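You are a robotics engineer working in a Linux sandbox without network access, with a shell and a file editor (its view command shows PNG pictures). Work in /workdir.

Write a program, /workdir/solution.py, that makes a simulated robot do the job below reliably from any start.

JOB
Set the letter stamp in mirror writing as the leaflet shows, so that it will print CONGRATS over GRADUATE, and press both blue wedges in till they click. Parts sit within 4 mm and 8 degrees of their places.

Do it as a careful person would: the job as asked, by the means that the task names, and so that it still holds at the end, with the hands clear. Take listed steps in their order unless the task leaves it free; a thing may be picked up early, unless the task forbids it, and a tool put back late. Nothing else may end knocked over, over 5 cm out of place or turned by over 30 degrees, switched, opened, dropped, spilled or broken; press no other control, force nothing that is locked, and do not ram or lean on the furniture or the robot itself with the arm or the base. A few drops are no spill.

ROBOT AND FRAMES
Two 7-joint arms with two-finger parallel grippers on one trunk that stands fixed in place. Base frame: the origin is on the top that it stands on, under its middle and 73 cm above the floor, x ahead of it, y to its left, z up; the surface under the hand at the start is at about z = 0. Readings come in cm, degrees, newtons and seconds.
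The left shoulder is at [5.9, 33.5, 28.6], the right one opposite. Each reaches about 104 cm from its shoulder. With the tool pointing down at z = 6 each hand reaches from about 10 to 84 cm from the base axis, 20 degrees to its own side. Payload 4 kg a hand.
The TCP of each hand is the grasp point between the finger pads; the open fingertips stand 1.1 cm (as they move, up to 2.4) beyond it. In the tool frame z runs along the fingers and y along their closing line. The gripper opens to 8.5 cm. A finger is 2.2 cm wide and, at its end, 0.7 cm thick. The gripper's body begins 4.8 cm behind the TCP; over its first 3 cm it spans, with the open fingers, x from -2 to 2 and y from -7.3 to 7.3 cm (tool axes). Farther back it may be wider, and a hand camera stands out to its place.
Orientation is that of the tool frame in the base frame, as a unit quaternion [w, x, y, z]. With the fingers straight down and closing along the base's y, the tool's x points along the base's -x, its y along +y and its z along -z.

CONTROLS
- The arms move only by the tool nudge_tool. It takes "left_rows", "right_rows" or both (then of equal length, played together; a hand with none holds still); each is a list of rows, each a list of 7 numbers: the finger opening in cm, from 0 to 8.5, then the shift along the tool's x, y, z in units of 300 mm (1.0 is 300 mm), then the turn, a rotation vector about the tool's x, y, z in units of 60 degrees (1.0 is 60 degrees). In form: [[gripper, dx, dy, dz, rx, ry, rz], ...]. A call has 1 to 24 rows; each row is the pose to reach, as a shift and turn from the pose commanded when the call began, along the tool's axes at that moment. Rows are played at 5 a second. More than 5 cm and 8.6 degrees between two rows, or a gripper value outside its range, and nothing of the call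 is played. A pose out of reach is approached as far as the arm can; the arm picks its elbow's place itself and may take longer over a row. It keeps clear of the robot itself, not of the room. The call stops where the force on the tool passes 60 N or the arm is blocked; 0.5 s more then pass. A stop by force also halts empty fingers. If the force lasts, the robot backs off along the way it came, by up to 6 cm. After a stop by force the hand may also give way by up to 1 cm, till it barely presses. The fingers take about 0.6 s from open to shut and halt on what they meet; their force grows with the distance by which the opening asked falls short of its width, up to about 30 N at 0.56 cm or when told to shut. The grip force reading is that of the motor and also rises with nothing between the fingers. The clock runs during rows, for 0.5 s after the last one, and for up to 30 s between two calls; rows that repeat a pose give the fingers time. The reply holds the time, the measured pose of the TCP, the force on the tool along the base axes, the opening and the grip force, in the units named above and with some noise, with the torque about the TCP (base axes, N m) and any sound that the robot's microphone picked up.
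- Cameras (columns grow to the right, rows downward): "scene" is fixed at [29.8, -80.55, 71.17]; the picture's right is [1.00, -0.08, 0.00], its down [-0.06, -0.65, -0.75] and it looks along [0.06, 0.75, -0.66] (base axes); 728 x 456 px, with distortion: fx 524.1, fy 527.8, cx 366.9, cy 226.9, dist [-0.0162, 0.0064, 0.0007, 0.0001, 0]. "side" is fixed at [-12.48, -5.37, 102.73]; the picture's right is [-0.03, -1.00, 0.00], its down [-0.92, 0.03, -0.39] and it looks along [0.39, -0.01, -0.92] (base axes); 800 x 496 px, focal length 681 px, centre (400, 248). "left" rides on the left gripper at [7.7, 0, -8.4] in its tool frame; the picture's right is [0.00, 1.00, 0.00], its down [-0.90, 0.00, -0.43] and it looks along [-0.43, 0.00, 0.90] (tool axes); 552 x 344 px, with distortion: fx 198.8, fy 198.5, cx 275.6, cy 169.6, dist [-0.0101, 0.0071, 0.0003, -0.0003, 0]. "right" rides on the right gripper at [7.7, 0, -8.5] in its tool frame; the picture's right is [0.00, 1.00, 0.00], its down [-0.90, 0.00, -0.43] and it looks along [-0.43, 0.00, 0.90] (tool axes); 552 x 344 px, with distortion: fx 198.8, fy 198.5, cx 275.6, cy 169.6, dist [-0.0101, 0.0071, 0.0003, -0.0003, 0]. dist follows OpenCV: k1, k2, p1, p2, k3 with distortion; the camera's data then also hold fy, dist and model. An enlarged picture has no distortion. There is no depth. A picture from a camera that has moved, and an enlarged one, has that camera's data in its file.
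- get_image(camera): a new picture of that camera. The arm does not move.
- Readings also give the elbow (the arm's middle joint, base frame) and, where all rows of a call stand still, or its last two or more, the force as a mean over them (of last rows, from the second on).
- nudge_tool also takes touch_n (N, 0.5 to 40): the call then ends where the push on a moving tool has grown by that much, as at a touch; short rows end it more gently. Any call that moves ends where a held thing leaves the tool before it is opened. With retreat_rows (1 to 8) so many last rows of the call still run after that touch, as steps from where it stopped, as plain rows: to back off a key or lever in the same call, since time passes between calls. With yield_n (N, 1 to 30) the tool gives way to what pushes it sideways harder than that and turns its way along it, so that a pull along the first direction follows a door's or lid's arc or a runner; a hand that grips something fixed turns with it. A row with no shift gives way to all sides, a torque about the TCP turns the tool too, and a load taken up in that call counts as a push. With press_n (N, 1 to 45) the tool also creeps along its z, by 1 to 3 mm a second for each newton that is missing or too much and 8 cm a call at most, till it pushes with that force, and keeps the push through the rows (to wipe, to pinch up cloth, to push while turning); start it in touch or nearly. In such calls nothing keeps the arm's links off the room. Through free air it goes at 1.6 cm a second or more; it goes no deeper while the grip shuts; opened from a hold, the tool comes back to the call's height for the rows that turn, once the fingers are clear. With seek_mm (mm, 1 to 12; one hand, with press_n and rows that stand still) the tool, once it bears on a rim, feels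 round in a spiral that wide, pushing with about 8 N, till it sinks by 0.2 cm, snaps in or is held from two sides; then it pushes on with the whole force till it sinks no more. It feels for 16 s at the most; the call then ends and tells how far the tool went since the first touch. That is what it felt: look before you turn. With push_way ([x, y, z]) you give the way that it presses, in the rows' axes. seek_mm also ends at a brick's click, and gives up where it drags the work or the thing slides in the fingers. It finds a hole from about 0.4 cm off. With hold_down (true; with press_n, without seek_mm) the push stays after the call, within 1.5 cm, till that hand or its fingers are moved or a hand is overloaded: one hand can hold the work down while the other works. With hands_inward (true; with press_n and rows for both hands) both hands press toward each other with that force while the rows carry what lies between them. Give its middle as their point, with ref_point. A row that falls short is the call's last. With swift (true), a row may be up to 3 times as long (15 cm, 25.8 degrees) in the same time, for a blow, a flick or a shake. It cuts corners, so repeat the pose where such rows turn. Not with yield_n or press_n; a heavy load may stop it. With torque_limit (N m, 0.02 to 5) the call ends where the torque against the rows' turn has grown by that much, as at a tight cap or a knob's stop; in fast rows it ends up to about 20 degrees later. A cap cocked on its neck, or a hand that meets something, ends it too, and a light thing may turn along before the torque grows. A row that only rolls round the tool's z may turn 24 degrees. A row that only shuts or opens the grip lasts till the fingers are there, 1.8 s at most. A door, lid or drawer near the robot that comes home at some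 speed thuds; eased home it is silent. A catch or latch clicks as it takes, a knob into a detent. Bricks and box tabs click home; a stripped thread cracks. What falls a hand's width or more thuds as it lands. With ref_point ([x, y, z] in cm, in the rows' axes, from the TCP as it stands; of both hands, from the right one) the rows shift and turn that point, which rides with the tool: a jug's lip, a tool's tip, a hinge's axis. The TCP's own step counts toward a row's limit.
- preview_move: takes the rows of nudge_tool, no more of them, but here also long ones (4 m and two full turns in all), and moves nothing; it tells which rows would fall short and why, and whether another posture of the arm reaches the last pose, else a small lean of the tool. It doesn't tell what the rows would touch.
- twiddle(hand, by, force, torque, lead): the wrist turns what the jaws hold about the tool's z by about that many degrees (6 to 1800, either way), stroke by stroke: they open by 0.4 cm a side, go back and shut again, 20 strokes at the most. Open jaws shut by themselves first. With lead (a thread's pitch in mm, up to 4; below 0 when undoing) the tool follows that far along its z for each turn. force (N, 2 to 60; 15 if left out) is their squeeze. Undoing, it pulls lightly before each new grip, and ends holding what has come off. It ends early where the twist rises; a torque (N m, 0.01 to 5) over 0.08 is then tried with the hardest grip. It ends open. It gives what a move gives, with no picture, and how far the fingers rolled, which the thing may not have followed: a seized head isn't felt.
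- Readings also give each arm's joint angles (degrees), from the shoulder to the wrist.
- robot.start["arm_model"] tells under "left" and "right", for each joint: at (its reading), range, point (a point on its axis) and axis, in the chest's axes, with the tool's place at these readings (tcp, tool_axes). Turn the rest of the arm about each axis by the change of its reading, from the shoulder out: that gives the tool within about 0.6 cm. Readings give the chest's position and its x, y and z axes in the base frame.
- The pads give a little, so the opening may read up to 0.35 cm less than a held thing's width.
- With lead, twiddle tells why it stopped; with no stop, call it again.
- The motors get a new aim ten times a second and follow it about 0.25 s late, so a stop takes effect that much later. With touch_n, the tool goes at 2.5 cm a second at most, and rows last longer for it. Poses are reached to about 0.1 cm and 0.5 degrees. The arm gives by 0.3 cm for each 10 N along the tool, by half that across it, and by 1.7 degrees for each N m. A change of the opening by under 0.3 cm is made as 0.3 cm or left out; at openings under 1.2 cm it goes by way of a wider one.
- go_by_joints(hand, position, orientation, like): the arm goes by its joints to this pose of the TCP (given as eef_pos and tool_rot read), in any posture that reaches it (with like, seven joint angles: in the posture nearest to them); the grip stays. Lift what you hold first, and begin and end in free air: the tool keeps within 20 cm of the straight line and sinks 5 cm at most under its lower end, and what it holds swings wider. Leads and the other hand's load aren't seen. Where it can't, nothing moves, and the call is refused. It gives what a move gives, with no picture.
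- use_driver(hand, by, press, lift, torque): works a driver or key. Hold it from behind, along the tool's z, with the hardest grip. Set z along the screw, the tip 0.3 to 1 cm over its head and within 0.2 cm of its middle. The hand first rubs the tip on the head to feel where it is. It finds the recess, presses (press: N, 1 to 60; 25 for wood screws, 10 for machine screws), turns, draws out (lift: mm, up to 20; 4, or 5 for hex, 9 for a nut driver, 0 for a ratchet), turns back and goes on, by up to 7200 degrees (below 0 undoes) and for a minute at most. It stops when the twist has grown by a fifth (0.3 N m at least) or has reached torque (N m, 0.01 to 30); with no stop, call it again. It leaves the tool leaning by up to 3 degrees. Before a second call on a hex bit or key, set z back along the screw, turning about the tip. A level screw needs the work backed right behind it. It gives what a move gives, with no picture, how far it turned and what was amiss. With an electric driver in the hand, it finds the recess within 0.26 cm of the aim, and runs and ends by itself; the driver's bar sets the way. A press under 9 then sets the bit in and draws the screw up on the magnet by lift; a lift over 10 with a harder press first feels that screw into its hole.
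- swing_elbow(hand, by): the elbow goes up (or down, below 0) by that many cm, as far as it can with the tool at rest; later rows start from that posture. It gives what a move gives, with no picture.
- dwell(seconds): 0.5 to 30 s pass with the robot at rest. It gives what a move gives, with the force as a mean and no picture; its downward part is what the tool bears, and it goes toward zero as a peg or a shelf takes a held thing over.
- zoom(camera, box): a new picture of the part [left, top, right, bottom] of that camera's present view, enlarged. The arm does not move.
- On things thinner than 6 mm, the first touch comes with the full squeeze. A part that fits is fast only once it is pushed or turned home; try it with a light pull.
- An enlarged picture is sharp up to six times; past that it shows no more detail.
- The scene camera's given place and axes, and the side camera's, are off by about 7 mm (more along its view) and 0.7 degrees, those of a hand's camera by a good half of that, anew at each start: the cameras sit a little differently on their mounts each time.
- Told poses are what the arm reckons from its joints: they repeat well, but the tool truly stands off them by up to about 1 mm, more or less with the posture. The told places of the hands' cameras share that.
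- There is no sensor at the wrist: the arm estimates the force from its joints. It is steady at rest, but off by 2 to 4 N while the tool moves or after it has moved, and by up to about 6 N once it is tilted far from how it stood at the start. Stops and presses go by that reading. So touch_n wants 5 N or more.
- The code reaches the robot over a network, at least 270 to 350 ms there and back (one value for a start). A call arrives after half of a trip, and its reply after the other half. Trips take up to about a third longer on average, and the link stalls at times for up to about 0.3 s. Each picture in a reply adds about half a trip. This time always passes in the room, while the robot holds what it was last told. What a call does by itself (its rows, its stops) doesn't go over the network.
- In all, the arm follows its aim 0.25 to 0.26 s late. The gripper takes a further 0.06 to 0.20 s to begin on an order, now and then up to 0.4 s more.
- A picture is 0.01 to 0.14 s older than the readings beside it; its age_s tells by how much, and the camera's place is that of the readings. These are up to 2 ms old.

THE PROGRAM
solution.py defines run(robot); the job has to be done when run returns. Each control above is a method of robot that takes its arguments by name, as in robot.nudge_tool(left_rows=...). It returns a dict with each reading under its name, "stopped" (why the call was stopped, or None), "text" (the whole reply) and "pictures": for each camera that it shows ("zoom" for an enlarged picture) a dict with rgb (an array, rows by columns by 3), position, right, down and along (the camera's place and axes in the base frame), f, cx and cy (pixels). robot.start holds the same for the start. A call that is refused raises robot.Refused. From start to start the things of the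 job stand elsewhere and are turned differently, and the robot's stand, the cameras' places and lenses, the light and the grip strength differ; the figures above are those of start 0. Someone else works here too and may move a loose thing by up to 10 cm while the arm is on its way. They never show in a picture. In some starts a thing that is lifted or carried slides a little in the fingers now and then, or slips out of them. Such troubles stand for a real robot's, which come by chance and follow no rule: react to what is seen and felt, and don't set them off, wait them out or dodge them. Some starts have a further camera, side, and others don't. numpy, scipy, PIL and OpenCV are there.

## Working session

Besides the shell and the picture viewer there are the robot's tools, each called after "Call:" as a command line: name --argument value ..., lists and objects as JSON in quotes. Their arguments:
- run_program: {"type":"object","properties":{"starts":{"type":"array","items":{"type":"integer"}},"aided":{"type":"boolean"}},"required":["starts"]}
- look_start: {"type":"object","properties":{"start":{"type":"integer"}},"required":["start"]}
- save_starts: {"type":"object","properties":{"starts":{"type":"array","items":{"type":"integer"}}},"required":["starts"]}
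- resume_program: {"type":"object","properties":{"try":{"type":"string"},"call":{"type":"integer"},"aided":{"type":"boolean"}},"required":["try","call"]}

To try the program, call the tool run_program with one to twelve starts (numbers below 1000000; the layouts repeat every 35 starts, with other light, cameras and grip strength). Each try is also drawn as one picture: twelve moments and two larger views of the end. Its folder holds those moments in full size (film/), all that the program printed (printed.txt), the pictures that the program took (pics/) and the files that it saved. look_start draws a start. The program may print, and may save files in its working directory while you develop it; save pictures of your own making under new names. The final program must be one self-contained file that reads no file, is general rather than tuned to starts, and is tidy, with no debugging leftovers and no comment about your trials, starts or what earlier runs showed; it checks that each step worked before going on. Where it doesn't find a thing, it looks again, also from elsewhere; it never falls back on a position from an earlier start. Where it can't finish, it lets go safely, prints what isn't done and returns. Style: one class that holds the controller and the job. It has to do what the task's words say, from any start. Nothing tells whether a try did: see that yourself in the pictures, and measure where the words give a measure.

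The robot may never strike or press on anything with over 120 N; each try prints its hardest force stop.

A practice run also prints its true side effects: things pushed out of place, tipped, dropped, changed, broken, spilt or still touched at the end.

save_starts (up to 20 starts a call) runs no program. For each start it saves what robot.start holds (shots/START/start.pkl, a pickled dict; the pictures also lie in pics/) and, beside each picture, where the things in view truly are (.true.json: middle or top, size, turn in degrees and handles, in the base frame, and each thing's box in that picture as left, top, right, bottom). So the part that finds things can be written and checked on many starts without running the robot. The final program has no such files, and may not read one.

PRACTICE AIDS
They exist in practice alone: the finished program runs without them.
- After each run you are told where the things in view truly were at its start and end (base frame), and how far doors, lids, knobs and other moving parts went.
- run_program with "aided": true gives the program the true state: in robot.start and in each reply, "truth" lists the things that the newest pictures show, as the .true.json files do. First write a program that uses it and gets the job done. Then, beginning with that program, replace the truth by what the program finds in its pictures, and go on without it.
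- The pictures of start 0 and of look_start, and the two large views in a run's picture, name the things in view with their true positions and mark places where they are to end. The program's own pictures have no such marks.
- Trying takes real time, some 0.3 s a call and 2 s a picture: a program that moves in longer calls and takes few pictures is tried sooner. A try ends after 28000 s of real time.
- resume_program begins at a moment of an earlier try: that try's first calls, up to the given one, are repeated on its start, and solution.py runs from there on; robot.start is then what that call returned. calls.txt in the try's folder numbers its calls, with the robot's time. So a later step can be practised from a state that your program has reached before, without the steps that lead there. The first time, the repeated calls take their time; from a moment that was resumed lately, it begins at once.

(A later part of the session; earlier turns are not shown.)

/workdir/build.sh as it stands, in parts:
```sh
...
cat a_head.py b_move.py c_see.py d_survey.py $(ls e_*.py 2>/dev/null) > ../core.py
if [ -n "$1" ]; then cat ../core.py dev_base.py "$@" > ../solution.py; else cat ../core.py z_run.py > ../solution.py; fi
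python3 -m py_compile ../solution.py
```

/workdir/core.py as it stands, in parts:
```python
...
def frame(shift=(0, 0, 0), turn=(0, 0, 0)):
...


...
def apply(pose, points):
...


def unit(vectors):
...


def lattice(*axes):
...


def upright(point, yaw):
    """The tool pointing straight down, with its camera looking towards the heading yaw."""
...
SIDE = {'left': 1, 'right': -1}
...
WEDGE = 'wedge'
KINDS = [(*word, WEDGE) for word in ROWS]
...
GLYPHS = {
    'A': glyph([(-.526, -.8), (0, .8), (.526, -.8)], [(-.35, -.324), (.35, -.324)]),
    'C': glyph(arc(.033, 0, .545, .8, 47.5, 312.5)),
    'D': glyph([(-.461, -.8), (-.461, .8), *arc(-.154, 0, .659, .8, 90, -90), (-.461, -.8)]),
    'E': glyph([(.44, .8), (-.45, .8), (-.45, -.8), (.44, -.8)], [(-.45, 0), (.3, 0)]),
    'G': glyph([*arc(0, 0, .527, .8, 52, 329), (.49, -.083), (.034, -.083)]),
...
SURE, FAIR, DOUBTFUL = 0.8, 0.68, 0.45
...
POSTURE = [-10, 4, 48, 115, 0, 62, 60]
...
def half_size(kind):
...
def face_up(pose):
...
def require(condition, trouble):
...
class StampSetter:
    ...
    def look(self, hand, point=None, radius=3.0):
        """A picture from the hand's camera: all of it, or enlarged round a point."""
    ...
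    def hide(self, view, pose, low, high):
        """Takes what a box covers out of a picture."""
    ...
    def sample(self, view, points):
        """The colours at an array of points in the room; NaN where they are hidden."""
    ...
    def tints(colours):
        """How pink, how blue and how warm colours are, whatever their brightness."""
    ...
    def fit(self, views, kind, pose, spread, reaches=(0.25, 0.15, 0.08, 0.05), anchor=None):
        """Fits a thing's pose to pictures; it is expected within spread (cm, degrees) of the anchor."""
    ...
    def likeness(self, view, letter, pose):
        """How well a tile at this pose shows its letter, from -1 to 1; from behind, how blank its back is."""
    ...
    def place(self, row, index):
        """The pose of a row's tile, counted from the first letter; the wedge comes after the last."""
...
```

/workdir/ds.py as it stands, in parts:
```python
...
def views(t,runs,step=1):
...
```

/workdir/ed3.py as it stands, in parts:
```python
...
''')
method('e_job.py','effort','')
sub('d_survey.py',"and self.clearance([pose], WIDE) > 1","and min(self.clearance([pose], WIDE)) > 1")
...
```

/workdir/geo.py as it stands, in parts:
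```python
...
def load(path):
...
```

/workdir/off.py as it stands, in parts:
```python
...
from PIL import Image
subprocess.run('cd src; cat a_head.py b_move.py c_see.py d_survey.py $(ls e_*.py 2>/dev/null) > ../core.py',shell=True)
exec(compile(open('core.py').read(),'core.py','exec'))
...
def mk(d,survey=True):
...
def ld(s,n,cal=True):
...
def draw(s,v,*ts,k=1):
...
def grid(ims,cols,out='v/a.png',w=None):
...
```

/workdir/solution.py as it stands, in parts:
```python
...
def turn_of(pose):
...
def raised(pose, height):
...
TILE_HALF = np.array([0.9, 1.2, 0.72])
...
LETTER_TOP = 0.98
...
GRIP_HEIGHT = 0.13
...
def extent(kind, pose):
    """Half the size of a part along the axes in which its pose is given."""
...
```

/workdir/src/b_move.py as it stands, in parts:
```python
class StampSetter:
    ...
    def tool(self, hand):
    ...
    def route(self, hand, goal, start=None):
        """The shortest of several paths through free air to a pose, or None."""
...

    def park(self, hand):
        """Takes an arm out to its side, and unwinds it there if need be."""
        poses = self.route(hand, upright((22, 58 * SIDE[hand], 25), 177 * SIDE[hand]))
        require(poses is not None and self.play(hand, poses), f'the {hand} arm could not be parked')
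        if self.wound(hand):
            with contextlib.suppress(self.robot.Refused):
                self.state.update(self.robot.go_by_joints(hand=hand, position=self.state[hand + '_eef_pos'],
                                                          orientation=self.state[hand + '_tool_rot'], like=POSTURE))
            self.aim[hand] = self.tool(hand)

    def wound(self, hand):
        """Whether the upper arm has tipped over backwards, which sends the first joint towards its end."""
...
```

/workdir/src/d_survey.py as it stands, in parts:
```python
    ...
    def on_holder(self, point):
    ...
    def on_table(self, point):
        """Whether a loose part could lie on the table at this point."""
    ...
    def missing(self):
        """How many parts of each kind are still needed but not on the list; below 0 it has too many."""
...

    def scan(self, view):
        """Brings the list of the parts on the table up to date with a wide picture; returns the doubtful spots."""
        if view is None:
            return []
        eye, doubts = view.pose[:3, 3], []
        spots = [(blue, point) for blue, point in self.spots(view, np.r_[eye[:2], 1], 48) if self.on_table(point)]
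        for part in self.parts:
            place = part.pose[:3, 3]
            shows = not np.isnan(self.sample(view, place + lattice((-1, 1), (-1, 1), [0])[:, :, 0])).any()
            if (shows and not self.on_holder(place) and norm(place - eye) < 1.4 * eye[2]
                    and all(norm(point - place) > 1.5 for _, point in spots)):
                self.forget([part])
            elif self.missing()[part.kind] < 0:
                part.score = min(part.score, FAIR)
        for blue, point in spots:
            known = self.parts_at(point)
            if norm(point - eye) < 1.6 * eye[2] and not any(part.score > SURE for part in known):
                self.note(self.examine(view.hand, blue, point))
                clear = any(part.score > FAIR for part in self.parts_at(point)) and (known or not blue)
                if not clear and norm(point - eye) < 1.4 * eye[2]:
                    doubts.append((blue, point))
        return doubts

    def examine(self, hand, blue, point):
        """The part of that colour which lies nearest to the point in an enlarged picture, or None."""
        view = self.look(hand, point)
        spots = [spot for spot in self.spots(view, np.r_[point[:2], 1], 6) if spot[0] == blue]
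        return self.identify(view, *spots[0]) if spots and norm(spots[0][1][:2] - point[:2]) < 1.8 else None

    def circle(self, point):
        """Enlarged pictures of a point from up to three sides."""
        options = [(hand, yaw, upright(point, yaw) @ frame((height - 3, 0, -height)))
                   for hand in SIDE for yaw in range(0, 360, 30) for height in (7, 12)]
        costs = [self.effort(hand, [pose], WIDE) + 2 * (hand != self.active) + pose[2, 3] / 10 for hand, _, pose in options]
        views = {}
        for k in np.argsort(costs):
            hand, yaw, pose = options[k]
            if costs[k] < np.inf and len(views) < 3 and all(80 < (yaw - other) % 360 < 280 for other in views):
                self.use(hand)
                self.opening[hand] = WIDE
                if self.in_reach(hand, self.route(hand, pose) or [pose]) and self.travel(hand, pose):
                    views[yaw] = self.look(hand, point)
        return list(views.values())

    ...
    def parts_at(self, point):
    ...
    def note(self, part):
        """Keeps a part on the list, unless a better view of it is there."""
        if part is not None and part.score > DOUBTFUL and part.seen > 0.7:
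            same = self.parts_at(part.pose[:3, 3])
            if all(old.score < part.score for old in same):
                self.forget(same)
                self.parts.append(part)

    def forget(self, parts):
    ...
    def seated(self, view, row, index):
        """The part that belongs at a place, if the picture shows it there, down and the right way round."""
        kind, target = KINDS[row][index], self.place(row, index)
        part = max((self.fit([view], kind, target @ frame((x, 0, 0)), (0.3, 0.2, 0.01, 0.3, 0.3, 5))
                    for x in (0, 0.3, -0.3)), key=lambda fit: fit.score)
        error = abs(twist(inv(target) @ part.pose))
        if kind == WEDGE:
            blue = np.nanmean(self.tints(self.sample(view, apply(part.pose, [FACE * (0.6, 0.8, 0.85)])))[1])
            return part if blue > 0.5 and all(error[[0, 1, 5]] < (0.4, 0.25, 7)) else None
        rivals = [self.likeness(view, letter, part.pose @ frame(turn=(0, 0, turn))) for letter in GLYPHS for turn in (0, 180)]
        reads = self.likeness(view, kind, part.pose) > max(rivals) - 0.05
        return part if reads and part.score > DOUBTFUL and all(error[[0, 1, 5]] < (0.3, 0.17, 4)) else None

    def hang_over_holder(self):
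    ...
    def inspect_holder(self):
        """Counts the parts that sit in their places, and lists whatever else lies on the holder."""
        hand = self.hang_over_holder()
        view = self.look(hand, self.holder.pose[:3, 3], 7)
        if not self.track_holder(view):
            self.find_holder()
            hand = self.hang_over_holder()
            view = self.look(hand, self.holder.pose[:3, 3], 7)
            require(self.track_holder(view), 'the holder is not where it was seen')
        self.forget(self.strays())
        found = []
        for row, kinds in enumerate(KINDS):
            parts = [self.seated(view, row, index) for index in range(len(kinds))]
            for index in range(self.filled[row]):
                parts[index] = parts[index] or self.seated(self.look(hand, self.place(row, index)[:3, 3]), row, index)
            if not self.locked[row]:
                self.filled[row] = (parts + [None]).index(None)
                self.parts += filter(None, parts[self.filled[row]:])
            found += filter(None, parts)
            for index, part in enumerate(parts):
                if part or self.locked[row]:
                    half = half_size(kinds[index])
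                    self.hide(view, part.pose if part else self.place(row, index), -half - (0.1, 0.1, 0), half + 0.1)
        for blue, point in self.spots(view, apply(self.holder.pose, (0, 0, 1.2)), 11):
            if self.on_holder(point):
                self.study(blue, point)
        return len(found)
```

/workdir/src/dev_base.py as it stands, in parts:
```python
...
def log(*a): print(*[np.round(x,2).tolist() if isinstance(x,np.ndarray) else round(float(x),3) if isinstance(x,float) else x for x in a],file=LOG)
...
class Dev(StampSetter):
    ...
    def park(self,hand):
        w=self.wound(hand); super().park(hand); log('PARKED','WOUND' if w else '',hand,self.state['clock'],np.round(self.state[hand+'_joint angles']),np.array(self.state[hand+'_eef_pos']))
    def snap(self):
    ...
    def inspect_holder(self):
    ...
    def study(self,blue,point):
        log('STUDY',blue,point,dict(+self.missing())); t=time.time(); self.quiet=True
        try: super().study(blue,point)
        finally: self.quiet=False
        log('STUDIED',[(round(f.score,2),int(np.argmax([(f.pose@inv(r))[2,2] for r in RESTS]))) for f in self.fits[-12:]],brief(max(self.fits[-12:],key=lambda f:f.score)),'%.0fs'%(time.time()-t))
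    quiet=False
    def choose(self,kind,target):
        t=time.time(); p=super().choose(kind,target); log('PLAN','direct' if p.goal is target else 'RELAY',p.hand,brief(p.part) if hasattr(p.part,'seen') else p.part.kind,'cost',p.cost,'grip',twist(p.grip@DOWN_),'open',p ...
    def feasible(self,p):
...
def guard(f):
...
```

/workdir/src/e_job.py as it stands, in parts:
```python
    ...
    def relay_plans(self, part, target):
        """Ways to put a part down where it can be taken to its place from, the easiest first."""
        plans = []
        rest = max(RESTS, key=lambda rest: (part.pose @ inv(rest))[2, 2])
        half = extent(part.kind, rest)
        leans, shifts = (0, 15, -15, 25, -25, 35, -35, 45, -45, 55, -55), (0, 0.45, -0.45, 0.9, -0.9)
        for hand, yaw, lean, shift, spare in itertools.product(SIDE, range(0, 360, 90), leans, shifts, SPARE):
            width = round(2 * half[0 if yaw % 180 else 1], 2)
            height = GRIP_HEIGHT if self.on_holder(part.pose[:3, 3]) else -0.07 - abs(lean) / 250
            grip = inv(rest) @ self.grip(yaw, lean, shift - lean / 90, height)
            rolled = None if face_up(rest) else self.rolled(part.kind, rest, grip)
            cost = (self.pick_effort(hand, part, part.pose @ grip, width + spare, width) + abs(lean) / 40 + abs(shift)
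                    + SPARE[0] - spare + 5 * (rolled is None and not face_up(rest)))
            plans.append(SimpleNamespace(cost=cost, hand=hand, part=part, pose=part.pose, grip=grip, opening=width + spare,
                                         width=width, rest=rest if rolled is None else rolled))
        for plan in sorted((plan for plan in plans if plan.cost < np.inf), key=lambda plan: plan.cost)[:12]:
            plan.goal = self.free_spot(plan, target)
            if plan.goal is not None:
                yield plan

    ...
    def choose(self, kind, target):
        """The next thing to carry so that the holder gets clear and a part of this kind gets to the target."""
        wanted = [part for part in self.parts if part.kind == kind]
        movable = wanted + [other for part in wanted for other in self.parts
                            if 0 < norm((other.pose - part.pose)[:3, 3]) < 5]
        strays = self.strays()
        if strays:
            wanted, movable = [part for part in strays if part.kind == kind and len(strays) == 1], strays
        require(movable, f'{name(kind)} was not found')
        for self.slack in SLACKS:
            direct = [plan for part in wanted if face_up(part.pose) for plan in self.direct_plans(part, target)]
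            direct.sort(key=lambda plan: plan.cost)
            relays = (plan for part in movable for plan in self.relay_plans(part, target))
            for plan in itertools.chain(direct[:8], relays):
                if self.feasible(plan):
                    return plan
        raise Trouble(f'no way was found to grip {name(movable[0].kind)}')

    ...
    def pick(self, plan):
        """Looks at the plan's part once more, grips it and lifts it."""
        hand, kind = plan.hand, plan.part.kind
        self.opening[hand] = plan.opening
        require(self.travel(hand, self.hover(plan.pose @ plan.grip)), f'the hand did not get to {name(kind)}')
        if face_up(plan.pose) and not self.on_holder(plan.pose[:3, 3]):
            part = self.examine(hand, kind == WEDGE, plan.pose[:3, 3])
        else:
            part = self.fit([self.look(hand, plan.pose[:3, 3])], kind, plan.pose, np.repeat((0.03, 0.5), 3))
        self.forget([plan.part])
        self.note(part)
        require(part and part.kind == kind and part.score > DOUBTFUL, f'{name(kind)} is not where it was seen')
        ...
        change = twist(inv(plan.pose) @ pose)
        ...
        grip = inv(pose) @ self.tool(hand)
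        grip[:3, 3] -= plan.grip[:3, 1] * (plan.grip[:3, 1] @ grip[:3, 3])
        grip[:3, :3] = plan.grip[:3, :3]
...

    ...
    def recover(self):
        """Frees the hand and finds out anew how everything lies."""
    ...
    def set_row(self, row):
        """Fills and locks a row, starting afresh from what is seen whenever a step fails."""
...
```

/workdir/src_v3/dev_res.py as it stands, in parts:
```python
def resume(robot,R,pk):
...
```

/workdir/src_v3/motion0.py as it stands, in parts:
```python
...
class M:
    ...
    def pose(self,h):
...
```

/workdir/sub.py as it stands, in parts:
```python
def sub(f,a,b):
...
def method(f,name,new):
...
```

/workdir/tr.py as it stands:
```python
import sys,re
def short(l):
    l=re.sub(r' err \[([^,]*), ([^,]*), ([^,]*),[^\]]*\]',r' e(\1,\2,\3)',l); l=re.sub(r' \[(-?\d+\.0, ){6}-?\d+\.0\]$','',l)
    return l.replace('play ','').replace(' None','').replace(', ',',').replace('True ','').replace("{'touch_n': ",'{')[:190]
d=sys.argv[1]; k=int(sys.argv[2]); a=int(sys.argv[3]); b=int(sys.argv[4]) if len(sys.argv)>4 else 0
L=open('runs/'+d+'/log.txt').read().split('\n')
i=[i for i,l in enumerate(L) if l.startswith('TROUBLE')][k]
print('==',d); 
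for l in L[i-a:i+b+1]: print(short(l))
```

View /workdir/v/a.png

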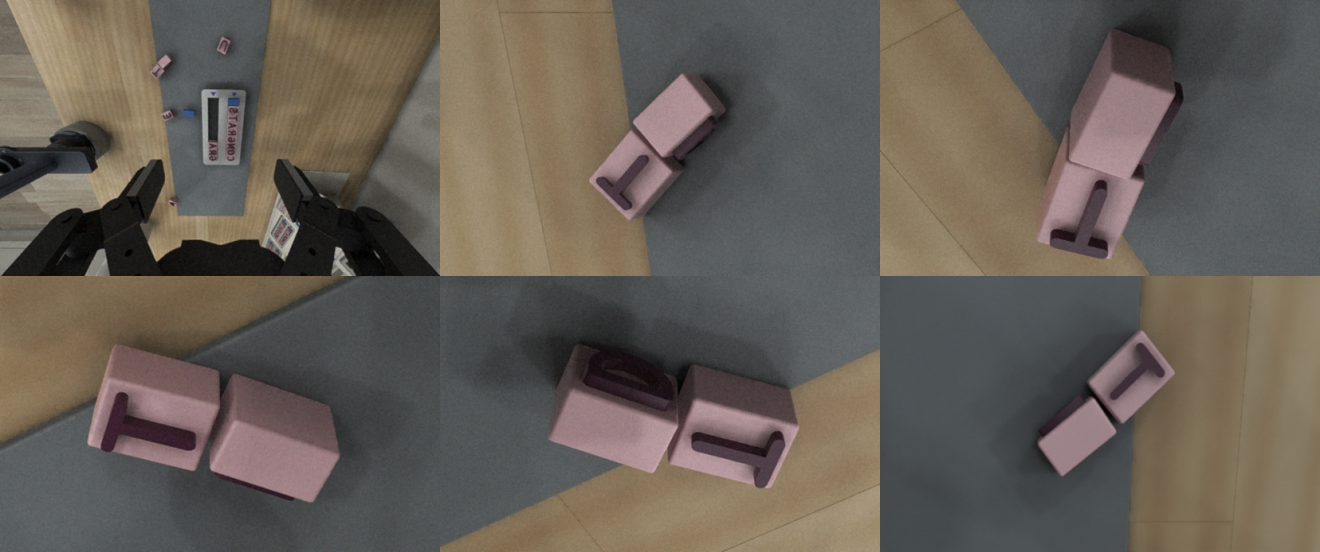

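```bash
cd /workdir && grep -n '^grip\|^is_set\|^holder\|^PLAN\|^TROUBLE\|^identify\|^STOCK' runs/022_start58/log.txt | awk -F: '$1>385' | cut -c1-175 | head -52
```

```text
389:is_set True G [-0.07, -0.0, -0.3] 0.818
392:PLAN direct left R [41.15, -27.18, 0.79, 0.71, -1.47, 168.49] s0.68 v1.00 cost 1.186 grip [0.08, 0.0, 2.65, 0.0, 12.0, 0.0] open 3.3 slack 0 rest [0.0, 0.0, 0.0] 0.9s
395:identify R [41.18, -26.84, 1.07, 0.21, 2.13, 168.44] s0.91 v1.00
402:grip R [-0.1, -0.06, 0.0, -0.21, 0.17, 0.53] tight 0.7 loose 0.696 [-0.01, -0.06, -0.02, -0.92, 0.46, 0.08]
404:holder True [-0.01, -0.1, 0.01, 0.04, -0.15, -0.02] 1.0 0.746
412:is_set True R [-0.04, -0.02, -0.0] 0.773
415:PLAN direct left A [29.75, -27.6, 0.79, -0.03, 2.37, -158.08] s0.88 v1.00 cost 0.125 grip [-0.3, 0.0, 2.53, 0.0, -0.0, 0.0] open 3.3 slack 0 rest [0.0, 0.0, 0.0] 1.9s
418:identify A [29.86, -27.26, 1.12, -0.42, -0.17, -158.05] s0.90 v1.00
425:grip A [-0.09, -0.06, 0.0, -0.03, -0.36, -0.06] tight 0.706 loose 0.71 [0.05, -0.08, -0.08, -0.24, -0.35, -0.1]
427:holder True [0.01, 0.01, 0.0, 0.02, -0.21, -0.04] 1.0 0.742
435:is_set True A [-0.05, -0.03, 0.25] 0.796
438:PLAN direct left D [41.85, 28.22, 0.81, -0.91, 1.61, 47.92] s0.92 v1.00 cost 0.656 grip [-0.8, 0.0, 2.65, 0.0, -12.0, 0.0] open 3.3 slack 0 rest [0.0, 0.0, 0.0] 1.0s
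441:identify D [41.82, 27.98, 1.05, 0.1, 0.59, 48.27] s0.96 v1.00
448:grip D [0.01, -0.06, 0.0, -0.09, -0.54, -0.22] tight 0.546 loose 0.58 [0.05, -0.07, 0.14, -0.06, -17.06, -0.23]
450:holder True [-0.04, -0.0, 0.0, 0.04, -0.12, 0.04] 1.0 0.733
458:is_set True D [0.0, -0.01, -0.07] 0.763
463:PLAN direct right U [20.16, 13.82, 0.96, -6.79, -12.32, 43.68] s0.90 v1.00 cost 0.458 grip [-0.3, 0.0, 2.53, 0.0, -0.0, 180.0] open 3.3 slack 0 rest [0.0, 0.0, 0.0] 12.0s
466:identify U [20.07, 13.79, 1.02, -5.38, -12.48, 43.38] s0.94 v1.00
473:grip U [0.17, 0.05, -0.01, -0.03, 0.13, -0.15] tight 0.797 loose 0.831 [0.1, 0.07, -0.13, 0.4, -0.34, 0.2]
475:holder True [0.11, 0.13, -0.05, 0.0, 0.37, 0.11] 1.0 0.637
483:is_set True U [-0.05, -0.02, -0.46] 0.848
486:PLAN direct right A [23.94, -2.57, 1.0, 0.14, 0.19, -128.59] s0.84 v1.00 cost 0.06 grip [-0.3, 0.0, 2.53, 0.0, -0.0, 0.0] open 3.3 slack 0 rest [0.0, 0.0, 0.0] 1.7s
489:identify A [24.0, -2.53, 1.1, -0.6, 0.13, -128.48] s0.92 v1.00
496:grip A [-0.16, -0.04, -0.0, -0.0, -0.7, 0.01] tight 0.689 loose 0.738 [0.18, 0.06, -0.21, 0.1, 0.43, 0.05]
498:holder True [-0.02, -0.04, 0.03, -0.11, -0.17, -0.13] 1.0 0.738
506:is_set False A [-0.38, -0.03, -2.11] 0.839
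507:TROUBLE the letter A is not in its place t 595.1
513:holder True [0.04, 0.03, 0.01, 0.04, 0.38, 0.1] 0.943 1.0
548:STOCK {'A': 1}
551:holder True [-0.0, -0.0, -0.0, 0.1, -0.02, 0.1] 0.924 1.0
554:holder True [0.04, -0.02, 0.0, -0.0, 0.01, -0.12] 1.0 0.363
559:holder True [-0.06, -0.02, 0.01, -0.07, -0.09, -0.09] 0.948 1.0
564:holder True [0.0, 0.0, 0.0, 0.0, -0.0, -0.0] 0.0 0.0
569:holder True [-0.04, -0.07, -0.03, 0.05, 0.03, 0.0] 0.852 0.796
574:holder True [0.08, 0.1, 0.03, 0.14, 0.03, 0.18] 0.88 1.0
579:holder True [-0.08, 0.01, 0.05, -0.23, -0.02, -0.51] 0.903 0.761
584:holder True [0.0, 0.0, 0.0, -0.0, 0.0, 0.0] 0.0 0.0
589:holder True [0.0, 0.0, 0.0, -0.0, 0.0, 0.0] 0.0 0.0
594:holder True [0.12, -0.01, -0.01, -0.02, -0.03, 0.45] 1.0 0.37
597:holder True [0.0, 0.0, 0.0, -0.0, 0.0, 0.0] 0.0 0.0
602:holder True [-0.05, -0.01, 0.01, 0.04, -0.04, -0.12] 0.979 1.0
605:holder True [-0.02, -0.08, -0.07, 0.1, -0.07, 0.02] 0.843 0.796
608:holder True [0.01, 0.17, 0.07, -0.01, 0.15, -0.11] 0.976 0.464
613:holder True [0.0, 0.0, 0.0, -0.0, 0.0, 0.0] 0.0 0.0
618:holder True [0.0, 0.0, 0.0, -0.0, 0.0, 0.0] 0.0 0.0
619:STOCKED {'A': 1} ETUw
621:PLAN direct left U [39.87, 12.62, 1.97, -0.05, -1.3, 179.98] s0.80 v1.00 cost 1.453 grip [-0.3, 0.0, 2.53, 0.0, -0.0, 0.0] open 3.3 slack 0 rest [0.0, 0.0, 0.0] 1.1s
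630:grip U [-0.13, -0.06, 0.0, 0.01, -0.01, -0.28] tight 0.609 loose 0.62 [0.02, -0.1, -0.48, 0.8, 15.23, -0.44]
632:holder True [-0.13, -0.22, -0.02, -0.1, -0.31, 0.06] 0.932 0.785
640:is_set True U [-0.03, 0.0, -0.15] 0.829
643:TROUBLE the letter A was not found t 769.1
649:holder True [-0.01, 0.07, -0.08, -0.08, 0.05, 0.04] 0.993 1.0
```

```bash
cd /workdir && python3 tr.py 022_start30 0 7 0; grep 'identify C' runs/022_start30/log.txt; python3 tr.py 022_start31 1 4 0; grep -A1 'TROUBLE the hand' -B1 runs/022_start31/log.txt | head -1 | cut -c1-260;  cat > t.py <<'EOF'
from off import *
s=mk('runs/022_start34'); v=ld(s,51); s.holder.pose=v.meta['holder']
f=max((s.fit([v],'O',s.place(0,1)@frame((x,0,0)),(0.3, 0.2, 0.01, 0.3, 0.3, 5)) for x in (0,.3,-.3)),key=lambda f:f.score)
print(sorted([(round(float(s.likeness(v,l,f.pose@frame(turn=(0,0,t)))),2),l,t) for l in GLYPHS for t in (0,180)])[-5:])
ims=[draw(s,v,f)]
s=mk('runs/022_start58'); ims+=[ld(s,n).meta['rgb'] for n in (100,104,106)]
grid(ims,2)
EOF
python3 t.py
```

```text
== 022_start30
PLAN direct left C [18.86,-1.84,1.16,0.41,-0.7,-78.78] s0.94 v1.00 cost 0.041 grip [-0.3,0.0,2.53,0.0,-0.0,180.0] open 3.3 slack 0 rest [0.0,0.0,0.0] 1.5s
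left 14 t 145.2 at [18.66,-1.45,8.2] e(-0.09,0.03,-0.02) F [-1.5,0.3,-0.3] w 3.26 
view 45 left f 961.5
identify C [18.89,-1.84,1.07,-0.49,0.57,-79.06] s0.95 v1.00
left 2 t 149.1 at [18.82,-1.57,5.69] e(0.01,0.07,-0.09) F [0.6,0.8,0.6] w 3.26 {10}
left 4 t 150.8 at [18.72,-1.51,3.61] e(-0.07,0.13,-0.01) F [0.7,0.1,0.5] w 3.26 {10}
left 2 t 152.4 at [18.74,-1.51,3.65] e(-0.06,0.11,-0.05) F [0.7,-0.1,0.6] w 0.0 
TROUBLE the letter C was not caught between the fingers t 152.4
identify C [18.86, -1.84, 1.16, 0.41, -0.7, -78.78] s0.94 v1.00
identify C [18.89, -1.84, 1.07, -0.49, 0.57, -79.06] s0.95 v1.00
identify C [18.62, -4.89, 1.06, 0.52, 0.26, -80.54] s0.96 v1.00
identify C [18.66, -4.88, 1.07, -0.24, 0.6, -81.07] s0.95 v1.00
== 022_start31
left 34 t 440.3 at [22.14,58.05,24.9] e(0.14,-0.06,0.1) F [2.3,0.1,1.8] w 8.53 
PARKED  left 440.3 [98.0,-2.0,160.0,116.0,1.0,62.0,64.0] [22.14,58.05,24.9]
PLAN direct right wedge [15.54,25.59,0.65,1.15,-0.15,29.76] s0.92 v1.00 cost 0.384 grip [-0.5,0.0,2.53,0.0,-0.0,0.0] open 3.3 slack 0 rest [0.0,0.0,0.0] 12.9s
right 41 False t 451.5 at [16.5,25.0,7.78] e(0.09,0.85,-0.11) F [0.5,-1.4,0.2] w 3.28 
TROUBLE the hand did not get to a wedge t 451.5
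play right 41 False t 451.5 at [16.5, 25.0, 7.78] err [0.09, 0.85, -0.11, -0.14, -0.3, 0.69] F [0.5, -1.4, 0.2] w 3.28 None  [-81.0, -57.0, -134.0, 72.0, -42.0, 67.0, -21.0]
[(0.65, 'U', 0), (0.67, 'U', 180), (0.68, 'O', 0), (0.68, 'O', 180), (0.78, 'D', 180)]
```

View /workdir/v/a.png

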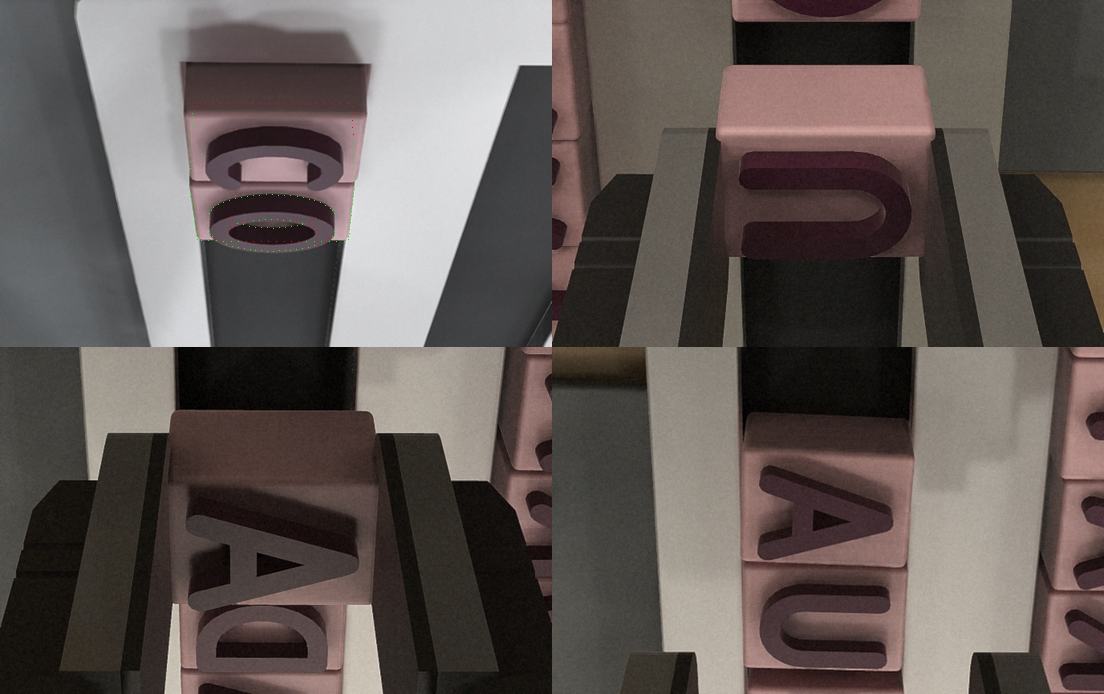

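```bash
cd /workdir && cat > ed4.py <<'EOF'
from sub import *
method('b_move.py','park','''
    def park(self, hand):
        """Takes an arm out to its side, and there unwinds its shoulder if that has turned far round."""
        poses = self.route(hand, upright((22, 58 * SIDE[hand], 25), 177 * SIDE[hand]))
        require(poses is not None and self.play(hand, poses), f'the {hand} arm could not be parked')
        if max(abs(np.subtract(self.state[hand + '_joint angles'], POSTURE))[:2] / (60, 25)) > 1:
            with contextlib.suppress(self.robot.Refused):
                self.state.update(self.robot.go_by_joints(hand=hand, position=self.state[hand + '_eef_pos'],
                                                          orientation=self.state[hand + '_tool_rot'], like=POSTURE))
            self.aim[hand] = self.tool(hand)
''')
method('d_survey.py','scan','''
    def scan(self, view):
        """Brings the list of the parts on the table up to date with a wide picture; returns the doubtful spots."""
        if view is None:
            return []
        eye, doubts = view.pose[:3, 3], []
        for part in self.parts:
            place = part.pose[:3, 3]
            colours = self.sample(view, place + lattice(*[np.linspace(-0.8, 0.8, 5)] * 2, [0])[:, :, 0])
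            if (not self.on_holder(place) and norm(place - eye) < 1.4 * eye[2]
                    and self.tints(colours)[part.kind == WEDGE].mean() < 0.25):
                self.forget([part])
            elif self.missing()[part.kind] < 0:
                part.score = min(part.score, FAIR)
        for blue, point in self.spots(self.without_known(view), np.r_[eye[:2], 1], 48):
            known = self.parts_at(point)
            if self.on_table(point) and norm(point - eye) < 1.6 * eye[2] and not any(part.score > SURE for part in known):
                self.note(self.examine(view.hand, blue, point))
                clear = any(part.score > FAIR for part in self.parts_at(point)) and (known or not blue)
                if not clear and norm(point - eye) < 1.4 * eye[2]:
                    doubts.append((blue, point))
        return doubts

    def without_known(self, view, point=None):
        """Takes the parts that are surely known out of a picture, but for one at the point; returns the picture."""
        for part in self.parts:
            if part.score > SURE and (point is None or 1.4 < norm(part.pose[:3, 3] - point) < 6):
                self.hide(view, part.pose, -half_size(part.kind) - 0.05, half_size(part.kind) + 0.05)
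        return view
''')
sub('d_survey.py','''        view = self.look(hand, point)
        spots =''','''        view = self.without_known(self.look(hand, point), point)
        spots =''')
sub('d_survey.py','''                    views[yaw] = self.look(hand, point)''','''                    views[yaw] = self.without_known(self.look(hand, point), point)''')
sub('d_survey.py','part.seen > 0.7:','part.seen > 0.55:')
sub('d_survey.py','''        reads = self.likeness(view, kind, part.pose) > max(rivals) - 0.05
        return part if reads and part.score > DOUBTFUL and all(error[[0, 1, 5]] < (0.3, 0.17, 4)) else None
''','''        slant = 1 - unit(view.pose[:3, 3] - target[:3, 3])[2]
        reads = self.likeness(view, kind, part.pose) > max(rivals) - 0.04 - 0.3 * slant
        play = 0.3 if KINDS[row][index + 1] == WEDGE else 0.5
        return part if reads and part.score > DOUBTFUL and all(error[[0, 1, 5]] < (play, 0.17, 4)) else None
''')
sub('d_survey.py','''        for blue, point in self.spots(view, apply(self.holder.pose, (0, 0, 1.2)), 11):
            if self.on_holder(point):
                self.study(blue, point)
        return len(found)
''','''        studied = []
        for _ in range(2):
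            for blue, point in self.spots(self.without_known(view), apply(self.holder.pose, (0, 0, 1.2)), 11):
                if self.on_holder(point) and all(norm(point - other) > 0.8 for other in studied):
                    studied.append(point)
                    self.study(blue, point)
        return len(found)
''')
sub('e_job.py','''        strays = self.strays()
        if strays:
''','''        movable = movable or [part for part in self.parts if part.score < FAIR or not face_up(part.pose)]
        strays = self.strays()
        if strays:
''')
sub('dev_base.py',"w=self.wound(hand); super().park(hand); log('PARKED','WOUND' if w else '',hand,","w=self.wound(hand); super().park(hand); log('PARKED','WOUND' if w else '',hand,")
sub('dev_base.py','limit=6','limit=14')
sub('dev_base.py',"log('STUDIED',[(round(f.score,2),","log('STUDIED',[(round(float(f.score),2),")
EOF
python3 ed4.py; grep -n 'troubleview 104' -B3 runs/022_start33/log.txt | head -2 | cut -c1-80; grep -n ' 575\.' runs/022_start33/calls.txt; cat > src/dev_t.py <<'EOF'
def run(robot):
    d=resume(robot,'022_start33','trouble2')
    def go():
        d.recover(); d.set_row(1); print(d.inspect_holder())
    guard(go)
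EOF
./build.sh dev_res.py dev_t.py; cat > t.py <<'EOF'
from off import *
s=mk('runs/022_start33'); d=pickle.load(open(s.dir+'/trouble2.pkl','rb')); s.__dict__.update(d)
for n in (106,107,108):
    v=ld(s,n); eye=v.pose[:3,3]
    print([(p.kind,round(float(p.score),2),round(float(s.tints(s.sample(v,p.pose[:3,3]+lattice(*[np.linspace(-0.8, 0.8, 5)] * 2, [0])[:, :, 0]))[p.kind==WEDGE].mean()),2)) for p in s.parts])
    print([p.round(1).tolist() for b,p in s.spots(s.without_known(v),np.r_[eye[:2],1],48) if s.on_table(p)])
EOF
python3 t.py
```

```text
484-play right 3 False t 575.1 at [24.36, 18.36, 8.34] err [0.03, -0.06, -0.13, 
485-TROUBLE the letter D was not lifted t 575.1
331:331 575.1 s nudge_tool
332:332 575.4 s zoom
[('E', 0.89, 0.92), ('A', 0.88, 0.95), ('T', 0.94, 0.93), ('U', 0.96, 0.96), ('wedge', 0.88, 0.83)]
[[22.4, 18.4, 1.0]]
[('E', 0.89, 0.97), ('A', 0.88, nan), ('T', 0.94, nan), ('U', 0.96, nan), ('wedge', 0.88, 0.82)]
[]
[('E', 0.89, 0.92), ('A', 0.88, nan), ('T', 0.94, 0.94), ('U', 0.96, 0.96), ('wedge', 0.88, 0.81)]
[[22.2, 18.2, 1.0]]
```

Call:
resume_program --try "022_start33" --call 332

```text
start 33: the program ran to its end; ended at 1408 s after 429 calls; force stops 0; side effects: none; picture: runs/023_start33/film.png
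truly, at the start (base frame, cm): stamp holder middle [34.0, 3.1, 1.2], turned -91.0 degrees; letter c tile middle [38.7, 17.4, 1.3], turned -111.0 degrees; letter o tile middle [20.4, 10.9, 1.3], turned 19.0 degrees; letter n tile middle [21.9, 25.8, 1.3], turned 107.0 degrees; letter g tile middle [45.6, -11.7, 0.9], turned -24.0 degrees; letter r tile middle [45.3, -28.2, 0.9], turned 172.0 degrees; letter a tile middle [23.3, -3.2, 1.3], turned -90.0 degrees; letter t tile middle [27.4, -9.9, 1.3], turned -169.0 degrees; letter s tile middle [30.5, -20.6, 1.3], turned 42.0 degrees; letter g tile middle [40.3, -24.7, 1.3], turned 92.0 degrees; letter r tile middle [29.9, -27.9, 1.3], turned -113.0 degrees; letter a tile middle [19.0, -21.4, 1.1], turned 68.0 degrees; letter d tile middle [40.0, 30.1, 1.3], turned -78.0 degrees; letter u tile middle [33.9, 21.0, 1.3], turned 156.0 degrees; letter a tile middle [43.0, 11.7, 1.1], turned -25.0 degrees; letter t tile middle [20.5, 16.3, 1.3], turned 132.0 degrees
truly, at the end (base frame, cm): stamp holder middle [33.9, 3.0, 1.2], turned -91.0 degrees; letter c tile middle [36.0, -4.2, 2.2], turned -91.0 degrees; letter o tile middle [36.1, -2.4, 2.2], turned 89.0 degrees; letter n tile middle [36.1, -0.6, 2.2], turned 89.0 degrees; letter g tile middle [31.5, -4.1, 2.2], turned -91.0 degrees; letter r tile middle [31.5, -2.3, 2.2], turned -91.0 degrees; letter a tile middle [31.6, -0.5, 2.2], turned -91.0 degrees; letter t tile middle [36.2, 6.7, 2.2], turned -91.0 degrees; letter s tile middle [36.2, 8.5, 2.2], turned 88.0 degrees; letter g tile middle [36.1, 1.2, 2.2], turned -91.0 degrees; letter r tile middle [36.1, 3.0, 2.2], turned -91.0 degrees; letter a tile middle [31.7, 4.9, 2.2], turned -92.0 degrees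; letter d tile middle [31.7, 1.3, 2.2], turned -91.0 degrees; letter u tile middle [31.6, 3.1, 2.2], turned -91.0 degrees; letter a tile middle [36.2, 4.9, 2.2], turned -91.0 degrees; letter t tile middle [31.7, 6.7, 2.2], turned -91.0 degrees
624 the letter D was not caught between the fingers
671 the letter D was not caught between the fingers
721 the letter D was not caught between the fingers
774 the letter D was not caught between the fingers
826 the letter D was not caught between the fingers
878 the letter D was not caught between the fingers
924 the letter D was not caught between the fingers
976 the letter D was not caught between the fingers
1028 the letter D was not caught between the fingers
1076 the letter D was not caught between the fingers
1202 the letter U did not get to its place
1270 the letter A was not lifted
18
```

```bash
cd /workdir; python3 lg.py runs/023_start33 | cut -c1-1200; grep 'PLAN.* D \|STUDIED' runs/023_start33/log.txt | sed 's/STUDIED .*)\] /ST /' | cut -c1-170; python3 tr.py 023_start33 0 7 0;  python3 tr.py 023_start33 5 6 0
```

```text
== runs/023_start33
 [12[9,3]] study(D r3 0.70/0.63 z1.33) relay(D roll) !D was not caught between the fingers! [12[9,3]] study(D r1 0.64/0.58 z1.33) relay(D roll) !D was not caught between the fingers! [12[9,3]] study(D r3 0.65/0.57 z1.36) relay(D roll) !D was not caught between the fingers! [12[9,3]] study(D r3 0.62/0.57 z1.36) relay(D roll) !D was not caught between the fingers! [12[9,3]] study(D r3 0.66/0.55 z1.33) relay(D roll) !D was not caught between the fingers! [12[9,3]] study(D r3 0.67/0.57 z1.34) relay(D roll) !D was not caught between the fingers! [12[9,3]] study(D r3 0.65/0.56 z1.33) relay(D roll) !D was not caught between the fingers! [12[9,3]] study(D r1 0.66/0.54 z1.34) relay(D roll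) !D was not caught between the fingers! [12[9,3]] study(D r1 0.65/0.55 z1.33) relay(D roll) !D was not caught between the fingers! [12[9,3]] study(D r3 0.62/0.54 z1.34) relay(D roll) !D was not caught between the fingers! [12[9,3]] study(D r3 0.63/0.52 z1.36) relay(D roll) study(D r0 0.84/0.47 z1.15) D !U did not get to its place! [13[9,4]] U !A was not lifted! [14[9,5]] A T E [17[9,8]] [18[9,9]]
ST D [22.32, 18.13, 1.33, 95.33, -46.68, 97.27] s0.70 v0.83 22s
PLAN RELAY right D [22.32, 18.13, 1.33, 95.33, -46.68, 97.27] s0.70 v0.83 cost 5.401 grip [2.33, -0.0, 0.0, 69.28, 69.28, 69.28] open 2.34 slack 0 rest [127.28, 0.0, 127.
ST D [22.2, 18.31, 1.33, 40.08, 83.86, -39.92] s0.64 v0.85 24s
PLAN RELAY right D [22.2, 18.31, 1.33, 40.08, 83.86, -39.92] s0.64 v0.85 cost 5.558 grip [-2.47, -0.45, 0.0, 75.73, -58.11, -58.11] open 2.34 slack 0 rest [0.0, 90.0, 0.0
ST D [22.11, 18.41, 1.36, 96.89, -46.42, 96.93] s0.65 v0.87 20s
PLAN RELAY right D [22.11, 18.41, 1.36, 96.89, -46.42, 96.93] s0.65 v0.87 cost 5.579 grip [2.33, 0.0, 0.0, -69.28, 69.28, -69.28] open 2.34 slack 0 rest [127.28, 0.0, 127
ST D [21.96, 18.57, 1.36, 97.33, -45.92, 97.35] s0.62 v0.89 23s
PLAN RELAY right D [21.96, 18.57, 1.36, 97.33, -45.92, 97.35] s0.62 v0.89 cost 5.74 grip [2.47, 0.74, 0.0, 55.59, 87.26, 87.26] open 2.34 slack 0 rest [127.28, 0.0, 127.2
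ST D [21.89, 18.68, 1.33, 96.96, -45.83, 97.43] s0.66 v0.90 22s
PLAN RELAY right D [21.89, 18.68, 1.33, 96.96, -45.83, 97.43] s0.66 v0.90 cost 5.804 grip [2.47, 0.45, 0.0, -75.73, 58.11, -58.11] open 2.34 slack 0 rest [127.28, 0.0, 12
ST D [21.8, 18.84, 1.34, 96.94, -45.53, 98.35] s0.67 v0.91 24s
PLAN RELAY right D [21.8, 18.84, 1.34, 96.94, -45.53, 98.35] s0.67 v0.91 cost 5.483 grip [2.33, -0.45, 0.0, 69.28, 69.28, 69.28] open 2.34 slack 0 rest [127.28, 0.0, 127.
ST D [21.64, 19.01, 1.33, 96.18, -44.64, 98.9] s0.65 v0.94 21s
PLAN RELAY right D [21.64, 19.01, 1.33, 96.18, -44.64, 98.9] s0.65 v0.94 cost 5.408 grip [2.47, 0.45, 0.0, 61.52, 80.18, 80.18] open 2.34 slack 0 rest [127.28, 0.0, 127.2
ST D [21.51, 19.13, 1.34, 38.1, 82.82, -38.02] s0.66 v0.94 21s
PLAN RELAY right D [21.51, 19.13, 1.34, 38.1, 82.82, -38.02] s0.66 v0.94 cost 5.398 grip [-2.33, -0.0, 0.0, -69.28, -69.28, 69.28] open 2.34 slack 0 rest [0.0, 90.0, 0.0]
ST D [21.42, 19.23, 1.33, 37.07, 83.5, -38.68] s0.65 v0.95 22s
PLAN RELAY right D [21.42, 19.23, 1.33, 37.07, 83.5, -38.68] s0.65 v0.95 cost 5.813 grip [-2.47, 0.45, 0.0, 61.52, -80.18, -80.18] open 2.34 slack 0 rest [0.0, 90.0, 0.0]
ST D [21.27, 19.4, 1.34, 98.12, -42.79, 99.41] s0.62 v0.95 24s
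PLAN RELAY right D [21.27, 19.4, 1.34, 98.12, -42.79, 99.41] s0.62 v0.95 cost 5.657 grip [2.47, 0.74, 0.0, 55.59, 87.26, 87.26] open 2.34 slack 0 rest [127.28, 0.0, 127.2
ST D [21.16, 19.53, 1.36, 98.07, -43.01, 100.31] s0.63 v0.96 22s
PLAN RELAY right D [21.16, 19.53, 1.36, 98.07, -43.01, 100.31] s0.63 v0.96 cost 2.143 grip [2.22, 0.0, 1.2, -68.88, -0.0, -166.3] open 3.3 slack 0 rest [31.26, 0.0, 177.2
ST D [21.99, 0.06, 1.15, -0.11, -0.07, 46.4] s0.84 v1.00 22s
PLAN direct right D [21.99, 0.06, 1.15, -0.11, -0.07, 46.4] s0.84 v1.00 cost 0.311 grip [-0.3, 0.0, 2.53, 0.0, -0.0, 180.0] open 3.3 slack 0 rest [0.0, 0.0, 0.0] 6.4s
== 023_start33
FILL 1 D t 603.7
PLAN RELAY right D [22.32,18.13,1.33,95.33,-46.68,97.27] s0.70 v0.83 cost 5.401 grip [2.33,-0.0,0.0,69.28,69.28,69.28] open 2.34 slack 0 rest [127.28,0.0,127.28] 12.8s
right 9 t 618.1 at [22.28,18.17,8.12] e(0.04,0.06,0.04) F [0.3,0.3,-0.9] w 2.31 
view 7 right f 987.8
right 2 t 620.5 at [22.24,18.14,5.6] e(-0.01,-0.0,0.04) F [-0.1,-0.4,0.2] w 2.31 {10}
right 5 t 622.4 at [22.24,18.14,3.61] e(-0.02,-0.02,0.03) F [-0.2,0.1,1.5] w 2.31 {10}
right 2 t 624.1 at [22.25,18.13,3.63] e(-0.02,-0.01,0.01) F [0.6,-0.2,1.1] w 1.71 
TROUBLE the letter D was not caught between the fingers t 624.1
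== 023_start33
PLAN RELAY right D [21.8,18.84,1.34,96.94,-45.53,98.35] s0.67 v0.91 cost 5.483 grip [2.33,-0.45,0.0,69.28,69.28,69.28] open 2.34 slack 0 rest [127.28,0.0,127.28] 14.2s
right 9 t 872.8 at [22.11,19.15,8.15] e(0.04,0.03,0.02) F [0.0,0.9,1.0] w 2.37 
view 47 right f 1005.6
right 2 t 875.2 at [22.08,19.08,5.59] e(-0.03,0.02,0.06) F [-0.6,0.6,2.6] w 2.37 {10}
right 4 t 876.9 at [22.06,19.15,3.69] e(-0.01,-0.06,-0.04) F [-0.5,-0.2,2.1] w 2.37 {10}
right 2 t 878.6 at [22.06,19.14,3.69] e(-0.01,-0.05,-0.04) F [-0.6,0.0,2.3] w 1.68 
TROUBLE the letter D was not caught between the fingers t 878.6
```

```bash
cd /workdir && cat > ed4.py <<'EOF'
from sub import *
sub('e_job.py','''        half = extent(part.kind, rest)
        leans,''','''        leans,''')
sub('e_job.py','''            width = round(2 * half[0 if yaw % 180 else 1], 2)
            height = GRIP_HEIGHT if self.on_holder(part.pose[:3, 3]) else -0.07 - abs(lean) / 250
            grip = inv(rest) @ self.grip(yaw, lean, shift - lean / 90, height)
''','''            height = GRIP_HEIGHT if self.on_holder(part.pose[:3, 3]) else -0.07 - abs(lean) / 250
            grip = inv(rest) @ self.grip(yaw, lean, shift - lean / 90, height)
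            relief = abs(grip[2, 1]) * (LETTER_TOP - TILE_HALF[2]) * (part.kind != WEDGE)
            grip, width = raised(grip, relief / 2), round(2 * extent(part.kind, inv(grip))[1] + relief, 2)
''')
sub('e_job.py','''(plan.grip[:3, 1] @ grip[:3, 3])''','''(plan.grip[:3, 1] @ (grip - plan.grip)[:3, 3])''')
sub('dev_base.py',"'rest',turn_of(p.rest)","'rest',turn_of(p.rest)")
EOF
python3 ed4.py; ./build.sh dev_run.py; tail -2 solution.py
```

```text
def run(robot):
    guard(Dev(robot).run)
```

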